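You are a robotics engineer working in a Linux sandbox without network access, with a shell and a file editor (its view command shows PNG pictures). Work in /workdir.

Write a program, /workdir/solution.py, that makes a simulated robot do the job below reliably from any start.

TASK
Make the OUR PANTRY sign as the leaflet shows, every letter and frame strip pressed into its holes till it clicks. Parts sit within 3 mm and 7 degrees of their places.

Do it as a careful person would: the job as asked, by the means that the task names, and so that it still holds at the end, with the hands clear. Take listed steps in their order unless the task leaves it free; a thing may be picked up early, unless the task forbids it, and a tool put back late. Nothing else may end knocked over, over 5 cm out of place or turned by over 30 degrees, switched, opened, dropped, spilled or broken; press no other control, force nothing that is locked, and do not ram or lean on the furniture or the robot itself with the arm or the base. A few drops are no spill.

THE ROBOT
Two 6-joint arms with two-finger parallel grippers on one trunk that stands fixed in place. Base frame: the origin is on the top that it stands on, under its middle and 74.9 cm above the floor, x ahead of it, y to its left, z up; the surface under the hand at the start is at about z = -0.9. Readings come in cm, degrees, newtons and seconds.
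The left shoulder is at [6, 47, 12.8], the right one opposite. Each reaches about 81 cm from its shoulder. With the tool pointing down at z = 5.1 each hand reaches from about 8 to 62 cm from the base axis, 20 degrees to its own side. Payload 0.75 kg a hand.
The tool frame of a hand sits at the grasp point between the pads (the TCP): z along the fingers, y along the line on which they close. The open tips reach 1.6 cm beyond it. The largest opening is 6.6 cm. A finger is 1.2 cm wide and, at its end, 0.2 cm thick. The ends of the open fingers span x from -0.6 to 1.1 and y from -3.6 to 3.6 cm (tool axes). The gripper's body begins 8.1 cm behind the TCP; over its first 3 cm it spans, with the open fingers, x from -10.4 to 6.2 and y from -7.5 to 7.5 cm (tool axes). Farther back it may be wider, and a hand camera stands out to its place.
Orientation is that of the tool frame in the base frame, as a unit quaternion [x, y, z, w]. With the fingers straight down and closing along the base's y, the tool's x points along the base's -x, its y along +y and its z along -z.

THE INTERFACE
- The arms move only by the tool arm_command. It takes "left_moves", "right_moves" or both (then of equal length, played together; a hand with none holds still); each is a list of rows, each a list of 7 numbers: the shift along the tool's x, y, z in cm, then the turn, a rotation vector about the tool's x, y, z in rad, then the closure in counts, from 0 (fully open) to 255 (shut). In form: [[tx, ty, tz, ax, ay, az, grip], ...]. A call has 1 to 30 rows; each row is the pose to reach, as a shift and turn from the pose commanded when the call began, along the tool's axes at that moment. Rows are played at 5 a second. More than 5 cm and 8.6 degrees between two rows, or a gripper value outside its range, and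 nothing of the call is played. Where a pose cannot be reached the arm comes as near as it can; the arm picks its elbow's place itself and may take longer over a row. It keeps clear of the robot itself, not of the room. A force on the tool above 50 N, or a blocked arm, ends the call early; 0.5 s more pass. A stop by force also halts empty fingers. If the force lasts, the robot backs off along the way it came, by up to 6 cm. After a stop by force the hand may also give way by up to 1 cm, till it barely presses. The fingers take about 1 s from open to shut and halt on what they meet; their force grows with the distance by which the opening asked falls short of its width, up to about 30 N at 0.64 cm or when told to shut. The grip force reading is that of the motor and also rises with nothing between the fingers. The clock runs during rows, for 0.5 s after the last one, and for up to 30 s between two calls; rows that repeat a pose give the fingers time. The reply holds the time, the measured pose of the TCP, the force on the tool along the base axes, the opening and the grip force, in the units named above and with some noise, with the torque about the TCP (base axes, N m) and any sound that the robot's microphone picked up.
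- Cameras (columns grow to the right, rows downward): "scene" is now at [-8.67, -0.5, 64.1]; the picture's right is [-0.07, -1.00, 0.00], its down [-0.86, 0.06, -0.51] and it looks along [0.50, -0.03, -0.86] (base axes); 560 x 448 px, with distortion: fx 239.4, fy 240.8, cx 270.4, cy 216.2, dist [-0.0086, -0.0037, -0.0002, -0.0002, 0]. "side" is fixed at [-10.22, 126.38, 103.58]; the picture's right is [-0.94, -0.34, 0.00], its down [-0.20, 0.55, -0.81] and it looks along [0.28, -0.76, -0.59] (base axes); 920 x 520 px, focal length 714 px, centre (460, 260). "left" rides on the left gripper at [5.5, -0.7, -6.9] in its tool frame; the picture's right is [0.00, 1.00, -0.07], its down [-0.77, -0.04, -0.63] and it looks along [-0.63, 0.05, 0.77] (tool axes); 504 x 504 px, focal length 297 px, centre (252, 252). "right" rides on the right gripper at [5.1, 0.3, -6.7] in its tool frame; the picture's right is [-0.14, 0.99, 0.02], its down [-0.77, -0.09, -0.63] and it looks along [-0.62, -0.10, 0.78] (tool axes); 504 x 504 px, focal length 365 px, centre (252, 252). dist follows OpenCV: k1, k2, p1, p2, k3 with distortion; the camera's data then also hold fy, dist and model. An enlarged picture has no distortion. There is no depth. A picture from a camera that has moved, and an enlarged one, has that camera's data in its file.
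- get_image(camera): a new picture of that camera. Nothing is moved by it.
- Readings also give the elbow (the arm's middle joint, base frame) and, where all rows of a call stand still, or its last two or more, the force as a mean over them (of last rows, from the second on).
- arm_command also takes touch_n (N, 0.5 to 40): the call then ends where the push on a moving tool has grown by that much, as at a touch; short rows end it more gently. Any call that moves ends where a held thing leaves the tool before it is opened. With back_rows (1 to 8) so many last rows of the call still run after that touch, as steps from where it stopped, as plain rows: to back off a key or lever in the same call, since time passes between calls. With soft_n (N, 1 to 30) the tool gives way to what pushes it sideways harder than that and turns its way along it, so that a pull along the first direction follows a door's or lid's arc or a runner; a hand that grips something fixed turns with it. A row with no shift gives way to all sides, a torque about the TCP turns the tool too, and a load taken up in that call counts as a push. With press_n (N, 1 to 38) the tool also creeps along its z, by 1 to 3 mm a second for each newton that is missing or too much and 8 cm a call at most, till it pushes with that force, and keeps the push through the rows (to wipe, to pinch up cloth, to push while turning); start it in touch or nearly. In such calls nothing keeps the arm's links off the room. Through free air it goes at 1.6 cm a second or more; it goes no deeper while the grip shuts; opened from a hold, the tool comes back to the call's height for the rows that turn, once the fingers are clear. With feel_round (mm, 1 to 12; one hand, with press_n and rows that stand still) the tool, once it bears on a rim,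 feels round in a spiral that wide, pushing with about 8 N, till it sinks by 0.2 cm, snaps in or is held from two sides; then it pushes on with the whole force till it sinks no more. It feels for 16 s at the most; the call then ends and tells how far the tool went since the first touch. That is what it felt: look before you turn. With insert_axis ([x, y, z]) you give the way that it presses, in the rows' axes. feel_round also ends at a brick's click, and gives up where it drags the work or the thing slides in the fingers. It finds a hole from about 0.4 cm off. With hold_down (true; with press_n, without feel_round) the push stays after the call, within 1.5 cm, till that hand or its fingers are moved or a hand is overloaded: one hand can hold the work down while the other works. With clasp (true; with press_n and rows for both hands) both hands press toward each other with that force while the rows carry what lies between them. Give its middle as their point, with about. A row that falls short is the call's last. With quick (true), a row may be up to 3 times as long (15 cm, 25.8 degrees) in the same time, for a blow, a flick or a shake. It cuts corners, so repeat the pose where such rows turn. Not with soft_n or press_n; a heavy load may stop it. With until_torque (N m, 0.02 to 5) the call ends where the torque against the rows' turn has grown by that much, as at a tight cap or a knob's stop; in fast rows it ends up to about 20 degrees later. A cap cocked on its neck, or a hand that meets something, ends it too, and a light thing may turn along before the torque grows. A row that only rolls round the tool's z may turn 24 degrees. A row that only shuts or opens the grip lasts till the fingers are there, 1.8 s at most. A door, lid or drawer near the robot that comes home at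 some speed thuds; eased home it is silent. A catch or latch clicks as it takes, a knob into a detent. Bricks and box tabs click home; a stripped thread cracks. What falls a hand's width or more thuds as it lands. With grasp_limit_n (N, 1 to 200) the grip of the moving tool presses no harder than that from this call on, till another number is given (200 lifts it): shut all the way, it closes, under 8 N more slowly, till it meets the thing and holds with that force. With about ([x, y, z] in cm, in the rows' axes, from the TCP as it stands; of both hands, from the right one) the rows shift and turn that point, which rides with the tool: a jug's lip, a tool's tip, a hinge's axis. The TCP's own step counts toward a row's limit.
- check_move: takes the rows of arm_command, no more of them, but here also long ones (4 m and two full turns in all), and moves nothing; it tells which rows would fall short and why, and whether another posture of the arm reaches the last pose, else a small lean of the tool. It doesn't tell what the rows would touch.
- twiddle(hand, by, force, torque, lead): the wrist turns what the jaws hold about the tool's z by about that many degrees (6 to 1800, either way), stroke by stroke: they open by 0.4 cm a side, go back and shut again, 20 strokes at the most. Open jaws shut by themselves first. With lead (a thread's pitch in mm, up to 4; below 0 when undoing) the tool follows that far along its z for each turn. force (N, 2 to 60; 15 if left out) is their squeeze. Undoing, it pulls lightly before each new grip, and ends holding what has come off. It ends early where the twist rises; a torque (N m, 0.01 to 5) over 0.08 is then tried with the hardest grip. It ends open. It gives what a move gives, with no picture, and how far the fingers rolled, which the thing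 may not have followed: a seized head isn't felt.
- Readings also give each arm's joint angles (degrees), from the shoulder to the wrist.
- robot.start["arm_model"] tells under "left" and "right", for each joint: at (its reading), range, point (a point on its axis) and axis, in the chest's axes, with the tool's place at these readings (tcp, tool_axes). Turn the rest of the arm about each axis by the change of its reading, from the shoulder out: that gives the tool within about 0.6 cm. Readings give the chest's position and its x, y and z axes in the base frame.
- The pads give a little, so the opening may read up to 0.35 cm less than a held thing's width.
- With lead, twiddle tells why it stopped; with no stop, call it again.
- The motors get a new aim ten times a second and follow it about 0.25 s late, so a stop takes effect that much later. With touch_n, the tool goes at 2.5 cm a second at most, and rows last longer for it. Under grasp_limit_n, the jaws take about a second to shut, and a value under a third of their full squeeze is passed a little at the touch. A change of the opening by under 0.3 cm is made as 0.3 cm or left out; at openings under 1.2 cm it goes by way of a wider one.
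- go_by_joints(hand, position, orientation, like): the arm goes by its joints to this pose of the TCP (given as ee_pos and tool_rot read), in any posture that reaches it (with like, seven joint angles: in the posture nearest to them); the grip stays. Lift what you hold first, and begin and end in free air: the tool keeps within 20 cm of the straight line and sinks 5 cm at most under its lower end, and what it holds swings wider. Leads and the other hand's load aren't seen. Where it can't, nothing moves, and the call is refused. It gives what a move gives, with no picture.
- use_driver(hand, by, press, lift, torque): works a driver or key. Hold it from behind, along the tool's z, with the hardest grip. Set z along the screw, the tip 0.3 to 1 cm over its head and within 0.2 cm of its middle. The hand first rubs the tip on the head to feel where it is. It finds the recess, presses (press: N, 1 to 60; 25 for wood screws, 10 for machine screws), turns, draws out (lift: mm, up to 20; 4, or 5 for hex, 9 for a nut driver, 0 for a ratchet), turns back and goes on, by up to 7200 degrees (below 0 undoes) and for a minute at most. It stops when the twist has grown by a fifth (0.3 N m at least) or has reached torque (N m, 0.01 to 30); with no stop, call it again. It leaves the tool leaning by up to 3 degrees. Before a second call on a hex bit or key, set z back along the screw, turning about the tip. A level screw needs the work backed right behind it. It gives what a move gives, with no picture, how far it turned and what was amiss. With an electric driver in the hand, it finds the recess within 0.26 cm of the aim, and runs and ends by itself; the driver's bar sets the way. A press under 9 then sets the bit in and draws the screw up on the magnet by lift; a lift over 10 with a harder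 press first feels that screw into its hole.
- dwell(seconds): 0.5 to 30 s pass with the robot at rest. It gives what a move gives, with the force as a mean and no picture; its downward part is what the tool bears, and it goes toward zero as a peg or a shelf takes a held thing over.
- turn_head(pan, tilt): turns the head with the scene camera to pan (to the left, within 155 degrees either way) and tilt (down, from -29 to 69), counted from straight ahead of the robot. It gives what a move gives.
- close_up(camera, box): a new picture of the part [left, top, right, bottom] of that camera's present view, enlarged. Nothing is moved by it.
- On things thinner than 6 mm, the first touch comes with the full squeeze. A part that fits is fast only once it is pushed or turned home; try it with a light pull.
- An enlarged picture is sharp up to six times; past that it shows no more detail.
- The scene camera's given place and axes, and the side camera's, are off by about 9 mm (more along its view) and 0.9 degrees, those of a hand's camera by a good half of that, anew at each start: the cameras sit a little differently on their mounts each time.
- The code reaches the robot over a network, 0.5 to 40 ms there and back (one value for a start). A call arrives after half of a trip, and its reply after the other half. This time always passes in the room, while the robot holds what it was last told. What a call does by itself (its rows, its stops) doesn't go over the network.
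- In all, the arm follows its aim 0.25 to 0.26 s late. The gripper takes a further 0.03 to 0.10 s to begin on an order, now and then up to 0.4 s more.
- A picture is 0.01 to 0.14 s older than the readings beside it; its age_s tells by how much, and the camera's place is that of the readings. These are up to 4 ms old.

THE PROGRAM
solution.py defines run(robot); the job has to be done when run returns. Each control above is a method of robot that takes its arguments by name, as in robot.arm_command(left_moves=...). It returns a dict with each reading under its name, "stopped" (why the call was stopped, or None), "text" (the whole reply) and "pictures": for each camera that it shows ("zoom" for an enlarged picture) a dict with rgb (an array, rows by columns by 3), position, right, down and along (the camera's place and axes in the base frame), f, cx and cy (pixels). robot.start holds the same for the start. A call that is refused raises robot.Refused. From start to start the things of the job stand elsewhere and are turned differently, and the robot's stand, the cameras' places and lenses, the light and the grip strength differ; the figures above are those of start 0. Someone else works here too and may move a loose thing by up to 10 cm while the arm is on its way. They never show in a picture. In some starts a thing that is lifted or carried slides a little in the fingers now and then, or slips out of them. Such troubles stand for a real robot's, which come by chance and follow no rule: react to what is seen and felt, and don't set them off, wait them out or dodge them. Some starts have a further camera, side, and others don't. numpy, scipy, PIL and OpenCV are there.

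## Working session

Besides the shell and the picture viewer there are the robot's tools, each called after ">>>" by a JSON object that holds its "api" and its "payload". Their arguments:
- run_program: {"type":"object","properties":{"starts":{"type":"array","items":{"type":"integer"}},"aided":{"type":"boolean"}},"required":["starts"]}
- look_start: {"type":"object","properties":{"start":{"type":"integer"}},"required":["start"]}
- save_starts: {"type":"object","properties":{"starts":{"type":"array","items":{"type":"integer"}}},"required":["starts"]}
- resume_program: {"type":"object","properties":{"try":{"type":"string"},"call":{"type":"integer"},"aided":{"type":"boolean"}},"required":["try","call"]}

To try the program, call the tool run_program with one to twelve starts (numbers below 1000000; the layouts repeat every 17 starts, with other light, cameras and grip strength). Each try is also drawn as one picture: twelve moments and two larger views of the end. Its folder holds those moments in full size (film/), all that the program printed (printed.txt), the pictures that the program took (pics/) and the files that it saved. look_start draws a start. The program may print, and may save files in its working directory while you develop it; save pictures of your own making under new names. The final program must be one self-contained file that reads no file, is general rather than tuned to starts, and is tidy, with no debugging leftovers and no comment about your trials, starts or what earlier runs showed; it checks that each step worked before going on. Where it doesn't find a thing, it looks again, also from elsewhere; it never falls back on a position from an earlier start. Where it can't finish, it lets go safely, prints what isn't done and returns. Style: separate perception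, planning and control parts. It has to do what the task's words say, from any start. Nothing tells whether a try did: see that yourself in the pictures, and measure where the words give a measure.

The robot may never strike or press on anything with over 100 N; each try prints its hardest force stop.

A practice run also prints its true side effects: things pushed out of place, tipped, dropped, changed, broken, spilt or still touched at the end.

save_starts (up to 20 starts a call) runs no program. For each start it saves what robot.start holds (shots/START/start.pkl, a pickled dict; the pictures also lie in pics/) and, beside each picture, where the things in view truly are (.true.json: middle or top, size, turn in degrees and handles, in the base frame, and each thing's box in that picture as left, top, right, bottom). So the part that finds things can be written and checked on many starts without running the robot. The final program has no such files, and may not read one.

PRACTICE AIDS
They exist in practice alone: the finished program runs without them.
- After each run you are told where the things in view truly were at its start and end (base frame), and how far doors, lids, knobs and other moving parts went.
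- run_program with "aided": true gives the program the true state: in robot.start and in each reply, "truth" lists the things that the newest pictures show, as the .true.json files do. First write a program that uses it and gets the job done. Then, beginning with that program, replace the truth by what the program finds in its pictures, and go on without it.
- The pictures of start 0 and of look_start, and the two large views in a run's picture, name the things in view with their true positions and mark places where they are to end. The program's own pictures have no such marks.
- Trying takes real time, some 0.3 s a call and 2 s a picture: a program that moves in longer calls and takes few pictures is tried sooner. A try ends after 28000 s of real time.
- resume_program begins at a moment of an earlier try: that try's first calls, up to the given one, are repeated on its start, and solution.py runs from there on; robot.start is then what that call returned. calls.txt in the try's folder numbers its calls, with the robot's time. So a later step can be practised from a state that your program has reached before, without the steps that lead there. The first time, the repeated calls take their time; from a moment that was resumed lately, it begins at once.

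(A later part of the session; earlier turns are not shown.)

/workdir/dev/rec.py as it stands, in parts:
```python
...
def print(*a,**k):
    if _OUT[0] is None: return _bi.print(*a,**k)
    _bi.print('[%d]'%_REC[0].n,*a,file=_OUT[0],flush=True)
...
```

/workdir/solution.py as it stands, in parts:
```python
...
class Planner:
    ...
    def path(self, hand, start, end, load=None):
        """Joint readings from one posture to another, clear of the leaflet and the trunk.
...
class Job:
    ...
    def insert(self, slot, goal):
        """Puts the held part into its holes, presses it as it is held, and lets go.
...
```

>>> {"api": "run_program", "payload": {"starts": [126,127,128,129,130,131,132,133,134,135,136,137]}}

```text
start 126: the program ran to its end; ended at 966 s after 589 calls; force stops 0; side effects: none; picture: runs/029_start126/film.png
truly, at the start (base frame, cm): sign board middle [31.3, -15.9, 0.5], turned -177.0 degrees; o-shaped letter middle [35.1, 20.0, 1.6], turned 98.0 degrees; u-shaped letter middle [26.5, 24.6, 1.6], turned -82.0 degrees; r-shaped letter middle [43.0, 21.0, 1.6], turned -83.0 degrees; p-shaped letter middle [34.3, 25.6, 1.6], turned -83.0 degrees; a-shaped letter middle [28.0, 13.3, 1.6], turned -83.0 degrees; n-shaped letter middle [42.2, 26.6, 1.6], turned 98.0 degrees; t-shaped letter middle [35.9, 14.3, 1.6], turned -82.0 degrees; r-shaped letter middle [27.2, 18.9, 1.6], turned -83.0 degrees; y-shaped letter middle [43.7, 15.4, 1.6], turned -82.0 degrees; long frame strip middle [37.1, -35.2, 1.8], turned -169.0 degrees; long frame strip middle [38.7, -43.6, 1.8], turned -169.0 degrees; short frame strip middle [37.9, -39.4, 1.8], turned 101.0 degrees; short frame strip middle [39.5, -47.8, 1.8], turned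 101.0 degrees; letter board middle [35.1, 20.0, 0.6], turned -82.0 degrees; pantry sign leaflet middle [61.2, -6.5, 13.1], turned -91.0 degrees
truly, at the end (base frame, cm): sign board middle [31.2, -15.6, 0.5], turned -178.0 degrees; o-shaped letter middle [36.3, -19.1, 1.5], turned -178.0 degrees; u-shaped letter middle [31.4, -19.3, 1.5], turned -177.0 degrees; r-shaped letter middle [26.5, -19.5, 1.5], turned -177.0 degrees; p-shaped letter middle [43.0, -11.4, 1.5], turned -178.0 degrees; a-shaped letter middle [38.2, -11.6, 1.5], turned -178.0 degrees; n-shaped letter middle [33.4, -11.8, 1.5], turned 2.0 degrees; t-shaped letter middle [28.7, -12.0, 1.5], turned -177.0 degrees; r-shaped letter middle [23.9, -12.2, 1.5], turned -178.0 degrees; y-shaped letter middle [19.1, -12.4, 1.5], turned -178.0 degrees; long frame strip middle [30.8, -6.2, 1.7], turned -178.0 degrees; long frame strip middle [31.6, -25.0, 1.7], turned -178.0 degrees; short frame strip middle [47.5, -14.9, 1.7], turned -178.0 degrees; short frame strip middle [14.9, -16.3, 1.7], turned -178.0 degrees; frame board middle [38.3, -41.5, 0.6], turned -79.0 degrees; striped tea towel middle [10.4, -87.9, 2.3], its own corners [[21.4, -95.0, 1.5], [10.5, -82.4, 0.5], [14.4, -82.0, 1.6], [2.0, -99.0, 0.6]], 29% lying open
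The sign is complete.

start 127: the program ran to its end; ended at 664 s after 439 calls; force stops 0; side effects: none; picture: runs/029_start127/film.png
truly, at the start (base frame, cm): sign board middle [27.0, 0.8, 0.0], turned -85.0 degrees; o-shaped letter middle [32.1, 30.2, 1.0], turned 92.0 degrees; u-shaped letter middle [24.2, 35.5, 1.0], turned -88.0 degrees; r-shaped letter middle [39.8, 30.4, 1.0], turned -88.0 degrees; p-shaped letter middle [31.9, 35.8, 1.0], turned -89.0 degrees; a-shaped letter middle [24.6, 24.4, 1.0], turned -88.0 degrees; n-shaped letter middle [39.7, 36.0, 1.0], turned 92.0 degrees; t-shaped letter middle [32.3, 24.7, 1.0], turned -88.0 degrees; r-shaped letter middle [24.4, 30.0, 1.0], turned -88.0 degrees; y-shaped letter middle [40.0, 24.9, 1.0], turned -88.0 degrees; long frame strip middle [33.5, -25.9, 1.2], turned -162.0 degrees; long frame strip middle [36.1, -33.8, 1.2], turned -162.0 degrees; short frame strip middle [34.6, -19.1, 0.1], turned 94.0 degrees; short frame strip middle [37.4, -37.7, 1.2], turned 108.0 degrees; pantry sign leaflet middle [59.6, 9.0, 12.6], turned -83.0 degrees; letter board middle [32.1, 30.2, 0.0], turned -88.0 degrees
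truly, at the end (base frame, cm): sign board middle [27.0, 0.8, 0.0], turned -85.0 degrees; o-shaped letter middle [30.2, 5.8, 0.9], turned 95.0 degrees; u-shaped letter middle [30.6, 1.1, 0.9], turned -85.0 degrees; r-shaped letter middle [24.0, -6.5, 0.9], turned -85.0 degrees; p-shaped letter middle [22.4, 12.1, 0.9], turned -85.0 degrees; a-shaped letter middle [22.8, 7.4, 0.9], turned -85.0 degrees; n-shaped letter middle [23.2, 2.8, 0.9], turned 95.0 degrees; t-shaped letter middle [23.6, -1.9, 0.9], turned -85.0 degrees; r-shaped letter middle [31.0, -3.7, 0.9], turned -85.0 degrees; y-shaped letter middle [24.4, -11.1, 0.9], turned -85.0 degrees; long frame strip middle [17.9, 0.0, 1.1], turned -85.0 degrees; long frame strip middle [36.1, 1.6, 1.1], turned -85.0 degrees; short frame strip middle [25.6, 16.6, 1.1], turned -85.0 degrees; short frame strip middle [28.4, -15.0, 1.1], turned 95.0 degrees; striped tea towel middle [12.1, -78.5, 1.8], its own corners [[23.3, -85.2, 0.9], [12.0, -73.0, 0.0], [15.9, -72.4, 1.0], [4.1, -89.8, 0.0]], 29% lying open; frame board middle [35.4, -31.8, 0.0], turned -72.0 degrees
The sign is complete.

start 128: the program ran to its end; ended at 748 s after 474 calls; force stops 0; side effects: none; picture: runs/029_start128/film.png
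truly, at the start (base frame, cm): sign board middle [27.6, -2.0, -0.2], turned 172.0 degrees; o-shaped letter middle [32.7, 26.9, 0.8], turned 82.0 degrees; u-shaped letter middle [26.1, 33.2, 0.8], turned -98.0 degrees; r-shaped letter middle [40.0, 25.7, 0.8], turned -98.0 degrees; p-shaped letter middle [33.4, 32.2, 0.8], turned -99.0 degrees; a-shaped letter middle [24.5, 22.6, 0.8], turned -98.0 degrees; n-shaped letter middle [40.8, 31.0, 0.8], turned 81.0 degrees; t-shaped letter middle [31.9, 21.6, 0.8], turned -98.0 degrees; r-shaped letter middle [25.3, 27.9, 0.8], turned -98.0 degrees; y-shaped letter middle [39.3, 20.5, 0.8], turned -98.0 degrees; long frame strip middle [39.5, -32.4, 1.0], turned 180.0 degrees; long frame strip middle [39.5, -40.5, 1.0], turned 180.0 degrees; short frame strip middle [39.5, -36.5, 1.0], turned 90.0 degrees; short frame strip middle [41.8, -22.4, 0.0], turned -93.0 degrees; letter board middle [32.7, 26.9, -0.1], turned -98.0 degrees; pantry sign leaflet middle [62.7, 1.5, 12.5], turned -91.0 degrees
truly, at the end (base frame, cm): sign board middle [27.5, -1.9, -0.2], turned 172.0 degrees; o-shaped letter middle [31.6, -6.0, 0.8], turned -8.0 degrees; u-shaped letter middle [27.0, -5.3, 0.8], turned 172.0 degrees; r-shaped letter middle [21.3, 2.5, 0.8], turned 172.0 degrees; p-shaped letter middle [39.1, 0.0, 0.8], turned 172.0 degrees; a-shaped letter middle [34.7, 0.6, 0.8], turned 172.0 degrees; n-shaped letter middle [30.3, 1.2, 0.8], turned 171.0 degrees; t-shaped letter middle [25.8, 1.9, 0.8], turned 172.0 degrees; r-shaped letter middle [22.5, -4.7, 0.8], turned 172.0 degrees; y-shaped letter middle [16.9, 3.1, 0.8], turned 172.0 degrees; long frame strip middle [26.3, -10.6, 0.9], turned 172.0 degrees; long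 frame strip middle [28.8, 6.8, 0.9], turned 172.0 degrees; short frame strip middle [42.6, -4.1, 0.9], turned 172.0 degrees; short frame strip middle [12.4, 0.3, 0.9], turned -8.0 degrees; frame board middle [39.5, -38.5, -0.1], turned -90.0 degrees; striped tea towel middle [11.9, -81.1, 1.7], its own corners [[23.0, -87.9, 0.8], [11.8, -75.5, -0.1], [15.7, -75.0, 0.9], [3.7, -92.3, -0.1]], 29% lying open
The sign is complete.

start 129: the program ran to its end; ended at 922 s after 537 calls; force stops 0; side effects: none; picture: runs/029_start129/film.png
truly, at the start (base frame, cm): sign board middle [31.1, -11.8, 0.4], turned 173.0 degrees; o-shaped letter middle [40.7, 20.8, 1.4], turned -100.0 degrees; u-shaped letter middle [34.5, 27.3, 1.4], turned -100.0 degrees; r-shaped letter middle [47.9, 19.5, 1.4], turned -101.0 degrees; p-shaped letter middle [41.7, 26.0, 1.4], turned -101.0 degrees; a-shaped letter middle [32.6, 17.0, 1.4], turned -101.0 degrees; n-shaped letter middle [48.9, 24.7, 1.4], turned 79.0 degrees; t-shaped letter middle [39.8, 15.7, 1.4], turned -100.0 degrees; r-shaped letter middle [33.5, 22.1, 1.4], turned -101.0 degrees; y-shaped letter middle [46.9, 14.3, 1.4], turned -100.0 degrees; long frame strip middle [34.9, -34.1, 1.6], turned 172.0 degrees; long frame strip middle [33.8, -41.9, 1.6], turned 172.0 degrees; short frame strip middle [38.0, -28.8, 0.6], turned 86.0 degrees; short frame strip middle [33.3, -45.8, 1.6], turned 82.0 degrees; letter board middle [40.7, 20.8, 0.5], turned -100.0 degrees; pantry sign leaflet middle [65.9, -3.6, 13.1], turned -94.0 degrees
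truly, at the end (base frame, cm): sign board middle [31.1, -11.8, 0.4], turned 173.0 degrees; o-shaped letter middle [35.1, -15.7, 1.3], turned 173.0 degrees; u-shaped letter middle [30.7, -15.1, 1.3], turned 173.0 degrees; r-shaped letter middle [25.0, -7.5, 1.3], turned 173.0 degrees; p-shaped letter middle [42.4, -9.8, 1.3], turned 172.0 degrees; a-shaped letter middle [38.1, -9.2, 1.3], turned 173.0 degrees; n-shaped letter middle [33.7, -8.6, 1.3], turned -7.0 degrees; t-shaped letter middle [29.3, -8.1, 1.3], turned 172.0 degrees; r-shaped letter middle [26.2, -14.6, 1.3], turned 174.0 degrees; y-shaped letter middle [20.6, -7.0, 1.3], turned 173.0 degrees; long frame strip middle [32.2, -3.2, 1.5], turned 173.0 degrees; long frame strip middle [30.0, -20.3, 1.5], turned 173.0 degrees; short frame strip middle [16.3, -9.9, 1.5], turned -7.0 degrees; short frame strip middle [45.9, -13.6, 1.5], turned 173.0 degrees; frame board middle [34.1, -40.0, 0.5], turned -98.0 degrees; striped tea towel middle [5.6, -84.1, 2.3], its own corners [[15.8, -92.2, 1.4], [6.2, -78.6, 0.5], [10.1, -78.6, 1.5], [-3.8, -94.4, 0.5]], 29% lying open
The sign is complete.

start 130: the program ran to its end; ended at 847 s after 536 calls; force stops 0; side effects: none; picture: runs/029_start130/film.png
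truly, at the start (base frame, cm): sign board middle [29.2, -6.6, 0.3], turned -30.0 degrees; o-shaped letter middle [33.6, 23.1, 1.3], turned 95.0 degrees; u-shaped letter middle [26.0, 27.7, 1.3], turned -85.0 degrees; r-shaped letter middle [40.9, 23.6, 1.3], turned -85.0 degrees; p-shaped letter middle [33.2, 28.3, 1.3], turned -86.0 degrees; a-shaped letter middle [26.8, 17.3, 1.3], turned -85.0 degrees; n-shaped letter middle [40.5, 28.9, 1.3], turned 94.0 degrees; t-shaped letter middle [34.1, 17.9, 1.3], turned -85.0 degrees; r-shaped letter middle [26.4, 22.5, 1.3], turned -86.0 degrees; y-shaped letter middle [41.3, 18.5, 1.3], turned -85.0 degrees; long frame strip middle [38.4, -32.8, 1.5], turned -179.0 degrees; long frame strip middle [38.6, -40.6, 1.5], turned -179.0 degrees; short frame strip middle [39.0, -25.9, 0.5], turned -82.0 degrees; short frame strip middle [38.7, -44.5, 1.5], turned 91.0 degrees; letter board middle [33.6, 23.1, 0.4], turned -85.0 degrees; pantry sign leaflet middle [60.1, -5.5, 13.0], turned -86.0 degrees
truly, at the end (base frame, cm): sign board middle [29.1, -6.5, 0.3], turned -29.0 degrees; o-shaped letter middle [26.8, -1.4, 1.2], turned 151.0 degrees; u-shaped letter middle [30.7, -3.6, 1.2], turned -29.0 degrees; r-shaped letter middle [33.1, -12.7, 1.2], turned -29.0 degrees; p-shaped letter middle [17.8, -4.1, 1.2], turned -29.0 degrees; a-shaped letter middle [21.7, -6.3, 1.2], turned -29.0 degrees; n-shaped letter middle [25.5, -8.4, 1.2], turned 151.0 degrees; t-shaped letter middle [29.3, -10.6, 1.2], turned -29.0 degrees; r-shaped letter middle [34.6, -5.8, 1.2], turned -29.0 degrees; y-shaped letter middle [36.9, -14.8, 1.2], turned -29.0 degrees; long frame strip middle [24.9, -14.0, 1.4], turned 151.0 degrees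; long frame strip middle [33.2, 0.9, 1.4], turned 151.0 degrees; short frame strip middle [16.1, 0.8, 1.4], turned -29.0 degrees; short frame strip middle [42.1, -13.8, 1.4], turned 151.0 degrees; frame board middle [38.6, -38.6, 0.4], turned -89.0 degrees; striped tea towel middle [11.3, -85.6, 2.2], its own corners [[22.4, -92.5, 1.4], [11.3, -80.1, 0.4], [15.2, -79.6, 1.5], [3.2, -96.8, 0.4]], 29% lying open
The sign is complete.

start 131: the program ran to its end; ended at 966 s after 568 calls; force stops 0; side effects: none; picture: runs/029_start131/film.png
truly, at the start (base frame, cm): sign board middle [34.5, -9.4, 0.1], turned 173.0 degrees; o-shaped letter middle [39.2, 24.9, 1.2], turned 82.0 degrees; u-shaped letter middle [32.0, 31.6, 1.2], turned -97.0 degrees; r-shaped letter middle [47.0, 23.8, 1.2], turned -98.0 degrees; p-shaped letter middle [39.9, 30.6, 1.2], turned -98.0 degrees; a-shaped letter middle [30.5, 20.3, 1.2], turned -98.0 degrees; n-shaped letter middle [47.8, 29.6, 1.2], turned 82.0 degrees; t-shaped letter middle [38.4, 19.3, 1.2], turned -98.0 degrees; r-shaped letter middle [31.2, 25.9, 1.2], turned -98.0 degrees; y-shaped letter middle [46.3, 18.2, 1.2], turned -98.0 degrees; long frame strip middle [36.7, -30.5, 1.4], turned 174.0 degrees; long frame strip middle [35.8, -39.0, 1.4], turned 174.0 degrees; short frame strip middle [36.3, -34.8, 1.4], turned 84.0 degrees; short frame strip middle [35.3, -43.3, 1.4], turned 84.0 degrees; letter board middle [39.2, 24.9, 0.2], turned -98.0 degrees; frame board middle [36.0, -36.9, 0.2], turned -96.0 degrees
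truly, at the end (base frame, cm): sign board middle [34.5, -9.3, 0.1], turned 172.0 degrees; o-shaped letter middle [38.8, -13.7, 1.1], turned -9.0 degrees; u-shaped letter middle [34.0, -13.0, 1.1], turned 172.0 degrees; r-shaped letter middle [27.9, -4.6, 1.1], turned 171.0 degrees; p-shaped letter middle [46.9, -7.4, 1.1], turned 171.0 degrees; a-shaped letter middle [42.2, -6.7, 1.1], turned 172.0 degrees; n-shaped letter middle [37.4, -6.0, 1.1], turned -9.0 degrees; t-shaped letter middle [32.7, -5.3, 1.1], turned 172.0 degrees; r-shaped letter middle [29.1, -12.3, 1.1], turned 172.0 degrees; y-shaped letter middle [23.2, -3.9, 1.1], turned 172.0 degrees; long frame strip middle [33.1, -18.6, 1.3], turned 172.0 degrees; long frame strip middle [35.9, 0.0, 1.3], turned 172.0 degrees; short frame strip middle [18.3, -7.0, 1.3], turned 172.0 degrees; short frame strip middle [50.7, -11.7, 1.3], turned 172.0 degrees; frame board middle [36.0, -36.9, 0.2], turned -96.0 degrees; letter board middle [39.2, 24.9, 0.2], turned -98.0 degrees
The sign is complete.

start 132: the program ran to its end; ended at 692 s after 451 calls; force stops 0; side effects: none; picture: runs/029_start132/film.png
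truly, at the start (base frame, cm): sign board middle [26.3, 3.0, 0.5], turned -95.0 degrees; o-shaped letter middle [31.7, 33.0, 1.5], turned 89.0 degrees; u-shaped letter middle [24.4, 38.5, 1.5], turned -91.0 degrees; r-shaped letter middle [39.1, 32.8, 1.5], turned -92.0 degrees; p-shaped letter middle [31.8, 38.3, 1.5], turned -92.0 degrees; a-shaped letter middle [24.2, 27.9, 1.5], turned -91.0 degrees; n-shaped letter middle [39.2, 38.2, 1.5], turned 88.0 degrees; t-shaped letter middle [31.6, 27.7, 1.5], turned -91.0 degrees; r-shaped letter middle [24.3, 33.1, 1.5], turned -92.0 degrees; y-shaped letter middle [38.9, 27.5, 1.5], turned -91.0 degrees; long frame strip middle [24.0, -22.7, 1.6], turned 179.0 degrees; long frame strip middle [23.9, -30.7, 1.6], turned 179.0 degrees; short frame strip middle [23.9, -26.7, 1.6], turned 89.0 degrees; short frame strip middle [21.7, -16.0, 0.6], turned -94.0 degrees; pantry sign leaflet middle [53.5, 4.0, 13.1], turned -103.0 degrees; letter board middle [31.7, 33.0, 0.5], turned -91.0 degrees
truly, at the end (base frame, cm): sign board middle [26.3, 3.1, 0.5], turned -94.0 degrees; o-shaped letter middle [30.1, 7.4, 1.4], turned 85.0 degrees; u-shaped letter middle [29.7, 2.9, 1.4], turned -94.0 degrees; r-shaped letter middle [22.3, -3.3, 1.4], turned -94.0 degrees; p-shaped letter middle [23.7, 14.5, 1.4], turned -94.0 degrees; a-shaped letter middle [23.3, 10.1, 1.4], turned -94.0 degrees; n-shaped letter middle [23.0, 5.6, 1.4], turned 86.0 degrees; t-shaped letter middle [22.7, 1.2, 1.4], turned -94.0 degrees; r-shaped letter middle [29.4, -1.7, 1.4], turned -94.0 degrees; y-shaped letter middle [22.0, -7.7, 1.4], turned -94.0 degrees; long frame strip middle [35.0, 2.5, 1.6], turned -94.0 degrees; long frame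 strip middle [17.6, 3.8, 1.6], turned -94.0 degrees; short frame strip middle [25.1, -12.0, 1.6], turned 86.0 degrees; short frame strip middle [27.4, 18.3, 1.6], turned 86.0 degrees; letter board middle [31.4, 33.1, 0.5], turned -91.0 degrees; frame board middle [23.9, -28.7, 0.5], turned -91.0 degrees
The sign is complete.

start 133: the program ran to its end; ended at 686 s after 435 calls; force stops 0; side effects: none; picture: runs/029_start133/film.png
truly, at the start (base frame, cm): sign board middle [21.9, 0.2, 0.0], turned 94.0 degrees; o-shaped letter middle [26.1, 30.6, 1.0], turned 89.0 degrees; u-shaped letter middle [18.5, 36.3, 1.0], turned -91.0 degrees; r-shaped letter middle [33.8, 30.5, 1.0], turned -91.0 degrees; p-shaped letter middle [26.1, 36.2, 1.0], turned -91.0 degrees; a-shaped letter middle [18.3, 25.2, 1.0], turned -91.0 degrees; n-shaped letter middle [33.9, 36.1, 1.0], turned 89.0 degrees; t-shaped letter middle [26.0, 25.1, 1.0], turned -91.0 degrees; r-shaped letter middle [18.4, 30.7, 1.0], turned -91.0 degrees; y-shaped letter middle [33.7, 25.0, 1.0], turned -91.0 degrees; long frame strip middle [19.3, -22.3, 1.2], turned 173.0 degrees; long frame strip middle [18.3, -30.5, 1.2], turned 173.0 degrees; short frame strip middle [18.8, -26.4, 1.2], turned 83.0 degrees; short frame strip middle [17.8, -34.6, 1.2], turned 83.0 degrees; pantry sign leaflet middle [49.3, 6.4, 12.6], turned -96.0 degrees; letter board middle [26.1, 30.6, 0.0], turned -91.0 degrees
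truly, at the end (base frame, cm): sign board middle [21.9, 0.0, 0.0], turned 94.0 degrees; o-shaped letter middle [18.6, -5.0, 0.9], turned 95.0 degrees; u-shaped letter middle [18.3, -0.2, 0.9], turned 94.0 degrees; r-shaped letter middle [17.9, 4.5, 0.9], turned 94.0 degrees; p-shaped letter middle [26.3, -11.3, 0.9], turned 95.0 degrees; a-shaped letter middle [26.0, -6.6, 0.9], turned 94.0 degrees; n-shaped letter middle [25.6, -2.0, 0.9], turned 94.0 degrees; t-shaped letter middle [25.3, 2.6, 0.9], turned 94.0 degrees; r-shaped letter middle [25.0, 7.3, 0.9], turned 94.0 degrees; y-shaped letter middle [24.6, 11.9, 0.9], turned 94.0 degrees; long frame strip middle [30.9, 0.7, 1.1], turned 94.0 degrees; long frame strip middle [12.8, -0.6, 1.1], turned 94.0 degrees; short frame strip middle [23.0, -15.7, 1.1], turned 94.0 degrees; short frame strip middle [20.7, 15.8, 1.1], turned 94.0 degrees; letter board middle [25.9, 30.7, 0.0], turned -90.0 degrees; frame board middle [18.5, -28.5, 0.0], turned -97.0 degrees
The sign is complete.

start 134: the program ran to its end; ended at 730 s after 469 calls; force stops 0; side effects: none; picture: runs/029_start134/film.png
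truly, at the start (base frame, cm): sign board middle [32.7, 7.6, -0.2], turned -5.0 degrees; o-shaped letter middle [40.8, 35.8, 0.9], turned 98.0 degrees; u-shaped letter middle [31.7, 40.6, 0.9], turned -82.0 degrees; r-shaped letter middle [49.1, 37.0, 0.9], turned -82.0 degrees; p-shaped letter middle [39.9, 41.8, 0.9], turned -82.0 degrees; a-shaped letter middle [33.4, 28.7, 0.9], turned -82.0 degrees; n-shaped letter middle [48.2, 43.0, 0.9], turned 98.0 degrees; t-shaped letter middle [41.7, 29.9, 0.9], turned -82.0 degrees; r-shaped letter middle [32.5, 34.6, 0.9], turned -82.0 degrees; y-shaped letter middle [49.9, 31.1, 0.9], turned -82.0 degrees; long frame strip middle [28.6, -22.4, 1.1], turned 164.0 degrees; long frame strip middle [26.2, -31.1, 1.1], turned 164.0 degrees; short frame strip middle [27.4, -26.7, 1.1], turned 74.0 degrees; short frame strip middle [29.0, -12.8, -0.1], turned -91.0 degrees; letter board middle [40.8, 35.8, -0.2], turned -82.0 degrees; frame board middle [26.8, -28.9, -0.2], turned -106.0 degrees
truly, at the end (base frame, cm): sign board middle [32.6, 7.7, -0.2], turned -5.0 degrees; o-shaped letter middle [27.9, 12.1, 0.8], turned 175.0 degrees; u-shaped letter middle [33.0, 11.6, 0.8], turned -5.0 degrees; r-shaped letter middle [39.8, 3.1, 0.8], turned -6.0 degrees; p-shaped letter middle [19.7, 5.0, 0.8], turned -5.0 degrees; a-shaped letter middle [24.7, 4.5, 0.8], turned -5.0 degrees; n-shaped letter middle [29.8, 4.1, 0.8], turned 174.0 degrees; t-shaped letter middle [34.8, 3.6, 0.8], turned -5.0 degrees; r-shaped letter middle [38.1, 11.1, 0.8], turned -5.0 degrees; y-shaped letter middle [44.8, 2.6, 0.8], turned -5.0 degrees; long frame strip middle [31.7, -2.1, 1.0], turned 175.0 degrees; long frame strip middle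 [33.6, 17.5, 1.0], turned 175.0 degrees; short frame strip middle [15.6, 9.3, 1.0], turned -5.0 degrees; short frame strip middle [49.7, 6.1, 1.0], turned 175.0 degrees; striped tea towel middle [9.2, -71.0, 1.5], its own corners [[19.8, -78.6, 0.7], [9.6, -65.4, -0.2], [13.5, -65.2, 0.8], [0.3, -81.6, -0.2]], 29% lying open; letter board middle [40.7, 35.8, -0.2], turned -82.0 degrees
The sign is complete.

start 135: the program ran to its end; ended at 1271 s after 692 calls; force stops 0; side effects: none; picture: runs/029_start135/film.png
truly, at the start (base frame, cm): sign board middle [36.3, -8.0, 0.0], turned 2.0 degrees; o-shaped letter middle [37.4, 26.6, 1.1], turned 99.0 degrees; u-shaped letter middle [28.1, 31.2, 1.1], turned -81.0 degrees; r-shaped letter middle [45.6, 28.0, 1.1], turned -81.0 degrees; p-shaped letter middle [36.4, 32.6, 1.1], turned -81.0 degrees; a-shaped letter middle [30.1, 19.3, 1.1], turned -81.0 degrees; n-shaped letter middle [44.7, 34.0, 1.1], turned 99.0 degrees; t-shaped letter middle [38.4, 20.7, 1.1], turned -81.0 degrees; r-shaped letter middle [29.1, 25.2, 1.1], turned -81.0 degrees; y-shaped letter middle [43.7, 14.7, 0.3], turned -91.0 degrees; long frame strip middle [41.7, -27.8, 1.3], turned -178.0 degrees; long frame strip middle [42.0, -36.8, 1.3], turned -178.0 degrees; short frame strip middle [41.8, -32.3, 1.3], turned 92.0 degrees; short frame strip middle [42.1, -41.4, 1.3], turned 92.0 degrees; letter board middle [37.4, 26.6, 0.0], turned -81.0 degrees; frame board middle [41.9, -34.6, 0.0], turned -88.0 degrees
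truly, at the end (base frame, cm): sign board middle [36.3, -8.1, 0.0], turned 2.0 degrees; o-shaped letter middle [31.0, -4.4, 1.0], turned -178.0 degrees; u-shaped letter middle [36.2, -4.2, 1.0], turned 2.0 degrees; r-shaped letter middle [41.4, -4.0, 1.0], turned 3.0 degrees; p-shaped letter middle [23.9, -12.5, 1.0], turned 2.0 degrees; a-shaped letter middle [28.9, -12.3, 1.0], turned 2.0 degrees; n-shaped letter middle [34.0, -12.1, 1.0], turned 2.0 degrees; t-shaped letter middle [39.0, -11.9, 1.0], turned 2.0 degrees; r-shaped letter middle [44.1, -11.7, 1.0], turned 2.0 degrees; y-shaped letter middle [49.1, -11.5, 1.0], turned 2.0 degrees; long frame strip middle [36.7, -18.0, 1.2], turned -178.0 degrees; long frame strip middle [35.9, 1.8, 1.2], turned -178.0 degrees; short frame strip middle [53.5, -7.4, 1.2], turned 2.0 degrees; short frame strip middle [19.2, -8.8, 1.2], turned -178.0 degrees; striped tea towel middle [16.8, -82.3, 1.7], its own corners [[28.1, -88.9, 0.9], [16.7, -76.8, 0.0], [20.6, -76.2, 1.0], [8.9, -93.7, 0.0]], 29% lying open; frame board middle [41.9, -34.6, 0.0], turned -88.0 degrees
Setback: the left arm stopped: stopped in row 8 (left hand): the held thing left the tool; the commanded pose is now the measured one
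The sign is complete.

start 136: the program ran to its end; ended at 717 s after 450 calls; force stops 0; side effects: none; picture: runs/029_start136/film.png
truly, at the start (base frame, cm): sign board middle [36.4, -2.7, -0.3], turned 178.0 degrees; o-shaped letter middle [38.0, 27.7, 0.7], turned 95.0 degrees; u-shaped letter middle [30.1, 32.4, 0.7], turned -85.0 degrees; r-shaped letter middle [45.4, 28.3, 0.7], turned -85.0 degrees; p-shaped letter middle [37.5, 33.1, 0.7], turned -84.0 degrees; a-shaped letter middle [31.0, 21.7, 0.7], turned -85.0 degrees; n-shaped letter middle [44.9, 33.7, 0.7], turned 95.0 degrees; t-shaped letter middle [38.0, 20.2, 0.7], turned -5.0 degrees; r-shaped letter middle [30.5, 27.1, 0.7], turned -85.0 degrees; y-shaped letter middle [45.9, 23.0, 0.7], turned -85.0 degrees; long frame strip middle [34.8, -28.8, 0.9], turned 179.0 degrees; long frame strip middle [34.7, -36.8, 0.9], turned 179.0 degrees; short frame strip middle [34.7, -32.8, 0.9], turned 89.0 degrees; short frame strip middle [34.6, -40.8, 0.9], turned -90.0 degrees; letter board middle [38.0, 27.7, -0.2], turned -85.0 degrees; frame board middle [34.7, -34.8, -0.2], turned -91.0 degrees
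truly, at the end (base frame, cm): sign board middle [36.4, -2.8, -0.3], turned 178.0 degrees; o-shaped letter middle [40.9, -6.5, 0.7], turned -3.0 degrees; u-shaped letter middle [36.3, -6.3, 0.7], turned 178.0 degrees; r-shaped letter middle [29.8, 0.9, 0.7], turned 178.0 degrees; p-shaped letter middle [47.8, 0.2, 0.7], turned 178.0 degrees; a-shaped letter middle [43.3, 0.4, 0.7], turned 178.0 degrees; n-shaped letter middle [38.8, 0.6, 0.7], turned 178.0 degrees; t-shaped letter middle [34.3, 0.7, 0.7], turned 178.0 degrees; r-shaped letter middle [31.7, -6.2, 0.7], turned 178.0 degrees; y-shaped letter middle [25.3, 1.0, 0.7], turned 178.0 degrees; long frame strip middle [36.7, 5.9, 0.9], turned 178.0 degrees; long frame strip middle [36.1, -11.6, 0.9], turned 178.0 degrees; short frame strip middle [21.2, -2.3, 0.9], turned 178.0 degrees; short frame strip middle [51.7, -3.4, 0.9], turned -2.0 degrees; striped tea towel middle [12.4, -81.7, 1.6], its own corners [[23.3, -88.9, 0.7], [12.5, -76.1, -0.2], [16.5, -75.8, 0.8], [3.9, -92.6, -0.2]], 29% lying open; frame board middle [34.7, -34.8, -0.2], turned -91.0 degrees
The sign is complete.

start 137: the program ran to its end; ended at 797 s after 518 calls; force stops 0; side effects: none; picture: runs/029_start137/film.png
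truly, at the start (base frame, cm): sign board middle [32.2, -2.3, -0.1], turned 2.0 degrees; o-shaped letter middle [31.8, 26.4, 1.0], turned 91.0 degrees; u-shaped letter middle [23.3, 32.2, 1.0], turned -89.0 degrees; r-shaped letter middle [40.2, 26.9, 1.0], turned 91.0 degrees; p-shaped letter middle [31.7, 32.4, 1.0], turned -89.0 degrees; a-shaped letter middle [23.6, 20.2, 1.0], turned -89.0 degrees; n-shaped letter middle [40.0, 32.5, 1.0], turned 91.0 degrees; t-shaped letter middle [31.9, 20.4, 1.0], turned -89.0 degrees; r-shaped letter middle [23.5, 26.6, 1.0], turned 91.0 degrees; y-shaped letter middle [40.3, 20.5, 1.0], turned -89.0 degrees; long frame strip middle [36.7, -28.4, 1.2], turned -177.0 degrees; long frame strip middle [37.2, -37.3, 1.2], turned -177.0 degrees; short frame strip middle [36.9, -32.9, 1.2], turned 93.0 degrees; short frame strip middle [37.4, -41.8, 1.2], turned 93.0 degrees; letter board middle [31.8, 26.4, 0.0], turned -89.0 degrees; pantry sign leaflet middle [62.3, -0.9, 12.5], turned -87.0 degrees
truly, at the end (base frame, cm): sign board middle [32.1, -2.1, -0.1], turned 2.0 degrees; o-shaped letter middle [26.8, 1.6, 0.9], turned -178.0 degrees; u-shaped letter middle [32.0, 1.8, 0.9], turned 2.0 degrees; r-shaped letter middle [37.1, 1.9, 0.9], turned 1.0 degrees; p-shaped letter middle [19.6, -6.3, 0.9], turned 2.0 degrees; a-shaped letter middle [24.6, -6.2, 0.9], turned 1.0 degrees; n-shaped letter middle [29.7, -6.1, 0.9], turned 2.0 degrees; t-shaped letter middle [34.7, -5.9, 0.9], turned 1.0 degrees; r-shaped letter middle [39.7, -5.8, 0.9], turned 1.0 degrees; y-shaped letter middle [44.7, -5.7, 0.9], turned 2.0 degrees; long frame strip middle [31.8, 7.7, 1.1], turned -178.0 degrees; long frame strip middle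 [32.3, -11.9, 1.1], turned -178.0 degrees; short frame strip middle [49.2, -1.6, 1.1], turned 1.0 degrees; short frame strip middle [15.0, -2.6, 1.1], turned -179.0 degrees; frame board middle [37.0, -35.1, 0.0], turned -87.0 degrees; striped tea towel middle [16.6, -86.0, 1.7], its own corners [[28.1, -92.3, 0.8], [16.3, -80.5, -0.1], [20.2, -79.8, 0.9], [9.1, -97.7, -0.1]], 29% lying open
The sign is complete.
```

```bash
cd /workdir && cp solution.py dev/final_v8.py && ls runs/029_start135 && head -5 runs/029_start135/calls.txt && for d in runs/029_start*; do echo -n "$d snaps: "; grep -c -i snap $d/calls.txt; done; cat runs/029_start135/printed.txt; cat dev/sum.py
```

```text
calls.txt
film
film.png
pics
printed.txt
solution.py
1 2.3 s go_by_joints
2 4.6 s go_by_joints
3 5.7 s turn_head
4 6.7 s dwell
5 6.7 s get_image
runs/029_start126 snaps: 0
runs/029_start127 snaps: 0
runs/029_start128 snaps: 0
runs/029_start129 snaps: 0
runs/029_start130 snaps: 0
runs/029_start131 snaps: 0
runs/029_start132 snaps: 0
runs/029_start133 snaps: 0
runs/029_start134 snaps: 0
runs/029_start135 snaps: 0
runs/029_start136 snaps: 0
runs/029_start137 snaps: 0
Setback: the left arm stopped: stopped in row 8 (left hand): the held thing left the tool; the commanded pose is now the measured one
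The sign is complete.
import sys,re,glob,itertools
for d in sorted(sum([glob.glob('/workdir/runs/%03d_*'%int(a)) for a in sys.argv[1:]],[])):
    out=[];sb=[]
    for l in open(d+'/log.txt'):
        if '=====' in l: out.append(' '+l.split("'")[1][0])
        elif 'CAL' in l: out.append('cal %.2f'%float(l.split(']')[2].split()[2]))
        elif ' down 0.7' in l: out.append('.')
        elif ' feel ' in l: out.append('f' if ' 0.25 [' in l else 'F')
        elif ' seated ' in l: out.append('^')
        elif 'route set' in l: out.append('_')
        elif 'offered' in l: out.append('=')
        elif 'Setback' in l: sb.append((l.split()[0],l.split('Setback: ')[1].strip())); out.append('!')
        elif 'Not done' in l or 'Traceback' in l: out.append(' '+l.strip()[:60])
        elif '!!' in l and 'snap' not in l: sb.append((l.split()[0],l.split('!!')[1].strip()[:70]))
    ck=[float(l.split()[-1]) for l in open(d+'/log.txt') if '] check' in l]
    print(d.split('/')[-1],''.join(out),'check %.2f'%min(ck) if ck else '')
    if sb: print('     ','; '.join('%s %s%s'%(g[0][0],k,' x%d'%len(g) if len(g)>1 else '') for k,g in ((k,list(g)) for k,g in itertools.groupby(sb,lambda x:x[1])))[:700])
```

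View /workdir/runs/029_start135/film.png

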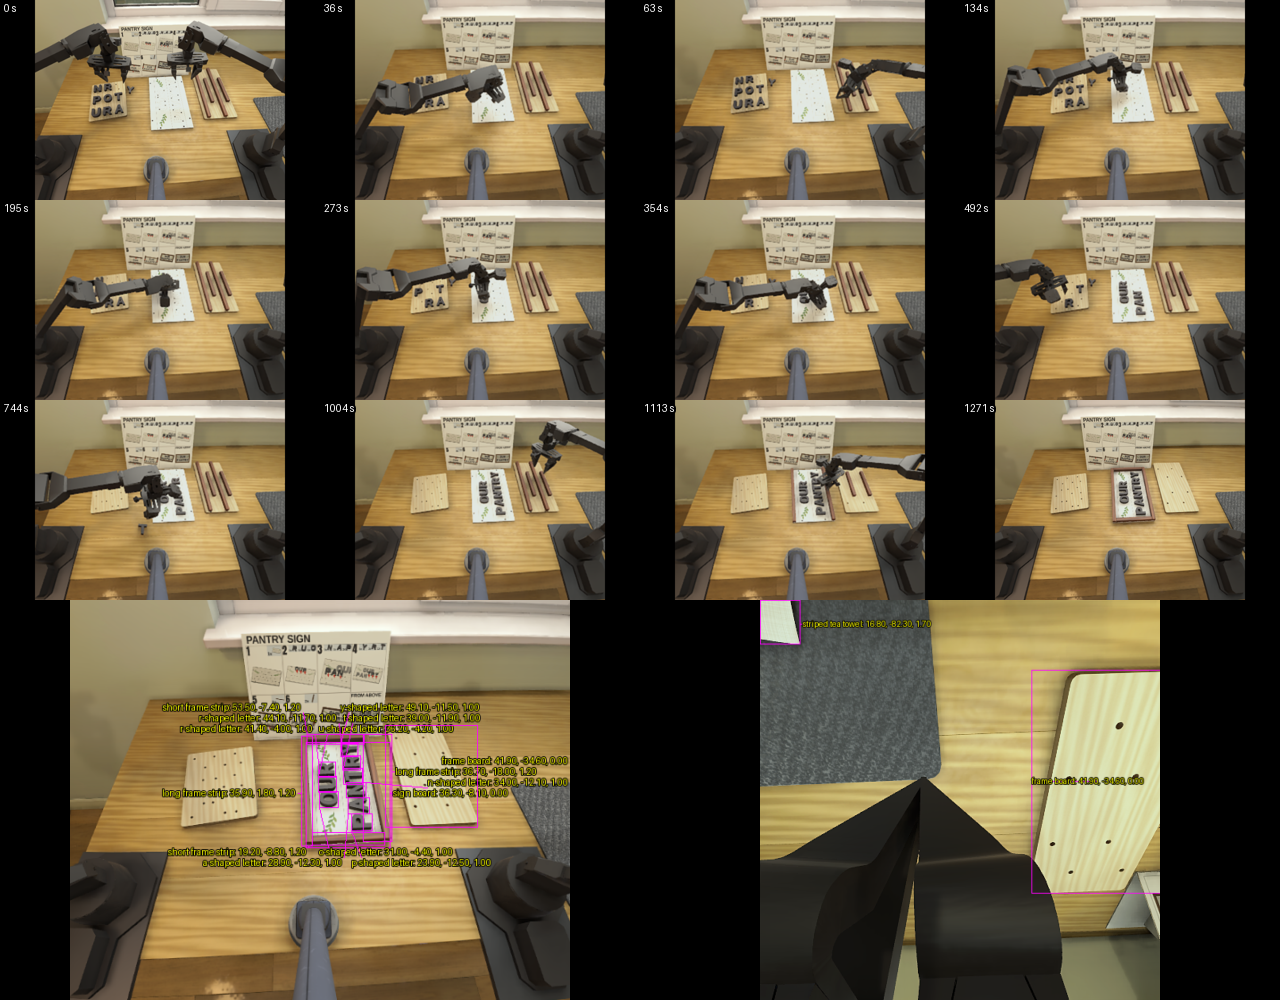

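```bash
cd /workdir && cat > dev/ends029.py <<'EOF'
import numpy as np, sys
sys.path.insert(0,'/workdir')
import solution as S
K=['O','U','R','P','A','N','T','R','Y','long strip','long strip','short strip','short strip']
E={
126:"31.2 -15.6 0.5 -178;36.3 -19.1 1.5 -178;31.4 -19.3 1.5 -177;26.5 -19.5 1.5 -177;43.0 -11.4 1.5 -178;38.2 -11.6 1.5 -178;33.4 -11.8 1.5 2;28.7 -12.0 1.5 -177;23.9 -12.2 1.5 -178;19.1 -12.4 1.5 -178;30.8 -6.2 1.7 -178;31.6 -25.0 1.7 -178;47.5 -14.9 1.7 -178;14.9 -16.3 1.7 -178",
127:"27.0 0.8 0.0 -85;30.2 5.8 0.9 95;30.6 1.1 0.9 -85;24.0 -6.5 0.9 -85;22.4 12.1 0.9 -85;22.8 7.4 0.9 -85;23.2 2.8 0.9 95;23.6 -1.9 0.9 -85;31.0 -3.7 0.9 -85;24.4 -11.1 0.9 -85;17.9 0.0 1.1 -85;36.1 1.6 1.1 -85;25.6 16.6 1.1 -85;28.4 -15.0 1.1 95",
128:"27.5 -1.9 -0.2 172;31.6 -6.0 0.8 -8;27.0 -5.3 0.8 172;21.3 2.5 0.8 172;39.1 0.0 0.8 172;34.7 0.6 0.8 172;30.3 1.2 0.8 171;25.8 1.9 0.8 172;22.5 -4.7 0.8 172;16.9 3.1 0.8 172;26.3 -10.6 0.9 172;28.8 6.8 0.9 172;42.6 -4.1 0.9 172;12.4 0.3 0.9 -8",
129:"31.1 -11.8 0.4 173;35.1 -15.7 1.3 173;30.7 -15.1 1.3 173;25.0 -7.5 1.3 173;42.4 -9.8 1.3 172;38.1 -9.2 1.3 173;33.7 -8.6 1.3 -7;29.3 -8.1 1.3 172;26.2 -14.6 1.3 174;20.6 -7.0 1.3 173;32.2 -3.2 1.5 173;30.0 -20.3 1.5 173;16.3 -9.9 1.5 -7;45.9 -13.6 1.5 173",
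130:"29.1 -6.5 0.3 -29;26.8 -1.4 1.2 151;30.7 -3.6 1.2 -29;33.1 -12.7 1.2 -29;17.8 -4.1 1.2 -29;21.7 -6.3 1.2 -29;25.5 -8.4 1.2 151;29.3 -10.6 1.2 -29;34.6 -5.8 1.2 -29;36.9 -14.8 1.2 -29;24.9 -14.0 1.4 151;33.2 0.9 1.4 151;16.1 0.8 1.4 -29;42.1 -13.8 1.4 151",
131:"34.5 -9.3 0.1 172;38.8 -13.7 1.1 -9;34.0 -13.0 1.1 172;27.9 -4.6 1.1 171;46.9 -7.4 1.1 171;42.2 -6.7 1.1 172;37.4 -6.0 1.1 -9;32.7 -5.3 1.1 172;29.1 -12.3 1.1 172;23.2 -3.9 1.1 172;33.1 -18.6 1.3 172;35.9 0.0 1.3 172;18.3 -7.0 1.3 172;50.7 -11.7 1.3 172",
132:"26.3 3.1 0.5 -94;30.1 7.4 1.4 85;29.7 2.9 1.4 -94;22.3 -3.3 1.4 -94;23.7 14.5 1.4 -94;23.3 10.1 1.4 -94;23.0 5.6 1.4 86;22.7 1.2 1.4 -94;29.4 -1.7 1.4 -94;22.0 -7.7 1.4 -94;35.0 2.5 1.6 -94;17.6 3.8 1.6 -94;25.1 -12.0 1.6 86;27.4 18.3 1.6 86",
133:"21.9 0.0 0.0 94;18.6 -5.0 0.9 95;18.3 -0.2 0.9 94;17.9 4.5 0.9 94;26.3 -11.3 0.9 95;26.0 -6.6 0.9 94;25.6 -2.0 0.9 94;25.3 2.6 0.9 94;25.0 7.3 0.9 94;24.6 11.9 0.9 94;30.9 0.7 1.1 94;12.8 -0.6 1.1 94;23.0 -15.7 1.1 94;20.7 15.8 1.1 94",
134:"32.6 7.7 -0.2 -5;27.9 12.1 0.8 175;33.0 11.6 0.8 -5;39.8 3.1 0.8 -6;19.7 5.0 0.8 -5;24.7 4.5 0.8 -5;29.8 4.1 0.8 174;34.8 3.6 0.8 -5;38.1 11.1 0.8 -5;44.8 2.6 0.8 -5;31.7 -2.1 1.0 175;33.6 17.5 1.0 175;15.6 9.3 1.0 -5;49.7 6.1 1.0 175",
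135:"36.3 -8.1 0.0 2;31.0 -4.4 1.0 -178;36.2 -4.2 1.0 2;41.4 -4.0 1.0 3;23.9 -12.5 1.0 2;28.9 -12.3 1.0 2;34.0 -12.1 1.0 2;39.0 -11.9 1.0 2;44.1 -11.7 1.0 2;49.1 -11.5 1.0 2;36.7 -18.0 1.2 -178;35.9 1.8 1.2 -178;53.5 -7.4 1.2 2;19.2 -8.8 1.2 -178",
136:"36.4 -2.8 -0.3 178;40.9 -6.5 0.7 -3;36.3 -6.3 0.7 178;29.8 0.9 0.7 178;47.8 0.2 0.7 178;43.3 0.4 0.7 178;38.8 0.6 0.7 178;34.3 0.7 0.7 178;31.7 -6.2 0.7 178;25.3 1.0 0.7 178;36.7 5.9 0.9 178;36.1 -11.6 0.9 178;21.2 -2.3 0.9 178;51.7 -3.4 0.9 -2",
137:"32.1 -2.1 -0.1 2;26.8 1.6 0.9 -178;32.0 1.8 0.9 2;37.1 1.9 0.9 1;19.6 -6.3 0.9 2;24.6 -6.2 0.9 1;29.7 -6.1 0.9 2;34.7 -5.9 0.9 1;39.7 -5.8 0.9 1;44.7 -5.7 0.9 2;31.8 7.7 1.1 -178;32.3 -11.9 1.1 -178;49.2 -1.6 1.1 1;15.0 -2.6 1.1 -179"}
slots=[s for st in S.LEAFLET_STEPS for s in st]
for n,t in E.items():
    A=np.array([[float(x) for x in r.split()] for r in t.split(';')]); b,P=A[0],A[1:]
    z=((P[:,0]-b[0])+1j*(P[:,1]-b[1]))*np.exp(-1j*np.radians(b[3]))
    m=[min((s for s in slots if s[0]==k),key=lambda s:abs(s[1]+1j*s[2]-q)) for k,q in zip(K,z)]
    w=np.array([s[1]+1j*s[2] for s in m]); g=(z@w.conj())/(w@w.conj())
    ang=[abs((p[3]-b[3]+(90 if k in('O','N') or 'strip' in k else 180))%(180 if k in('O','N') or 'strip' in k else 360)-(90 if k in('O','N') or 'strip' in k else 180)) for k,p in zip(K,P)]
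    print(n,'slots',len(set(m)),'scale %.3f'%abs(g),'worst xy mm %.1f'%(10*abs(z-g*w).max()),'worst deg',max(ang),'dz letters',set(np.round(P[:9,2]-b[2],1).tolist()),'strips',set(np.round(P[9:,2]-b[2],1).tolist()))
EOF
python3 dev/ends029.py
python3 - <<'EOF'
import glob,cv2,numpy as np
ims=[]
for d in sorted(glob.glob('/workdir/runs/029_*')):
    f=sorted(glob.glob(d+'/film/*'))
    ims.append(f)
print(ims[0])
EOF
```

```text
126 slots 13 scale 1.019 worst xy mm 1.1 worst deg 1.0 dz letters {1.0} strips {1.2}
127 slots 13 scale 0.992 worst xy mm 1.2 worst deg 0.0 dz letters {0.9} strips {1.1}
128 slots 13 scale 0.955 worst xy mm 1.0 worst deg 1.0 dz letters {1.0} strips {1.1}
129 slots 13 scale 0.935 worst xy mm 1.0 worst deg 1.0 dz letters {0.9} strips {1.1}
130 slots 13 scale 0.931 worst xy mm 1.4 worst deg 0.0 dz letters {0.9} strips {1.1}
131 slots 13 scale 1.022 worst xy mm 1.3 worst deg 1.0 dz letters {1.0} strips {1.2}
132 slots 13 scale 0.950 worst xy mm 1.0 worst deg 1.0 dz letters {0.9} strips {1.1}
133 slots 13 scale 0.988 worst xy mm 1.2 worst deg 1.0 dz letters {0.9} strips {1.1}
134 slots 13 scale 1.072 worst xy mm 1.3 worst deg 1.0 dz letters {1.0} strips {1.2}
135 slots 13 scale 1.075 worst xy mm 1.0 worst deg 1.0 dz letters {1.0} strips {1.2}
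136 slots 13 scale 0.955 worst xy mm 1.9 worst deg 1.0 dz letters {1.0} strips {1.2}
137 slots 13 scale 1.069 worst xy mm 1.5 worst deg 1.0 dz letters {1.0} strips {1.2}
['/workdir/runs/029_start126/film/00_0s.png', '/workdir/runs/029_start126/film/01_20s.png', '/workdir/runs/029_start126/film/02_60s.png', '/workdir/runs/029_start126/film/03_118s.png', '/workdir/runs/029_start126/film/04_165s.png', '/workdir/runs/029_start126/film/05_216s.png', '/workdir/runs/029_start126/film/06_324s.png', '/workdir/runs/029_start126/film/07_402s.png', '/workdir/runs/029_start126/film/08_561s.png', '/workdir/runs/029_start126/film/09_692s.png', '/workdir/runs/029_start126/film/10_899s.png', '/workdir/runs/029_start126/film/11_966s.png']
```

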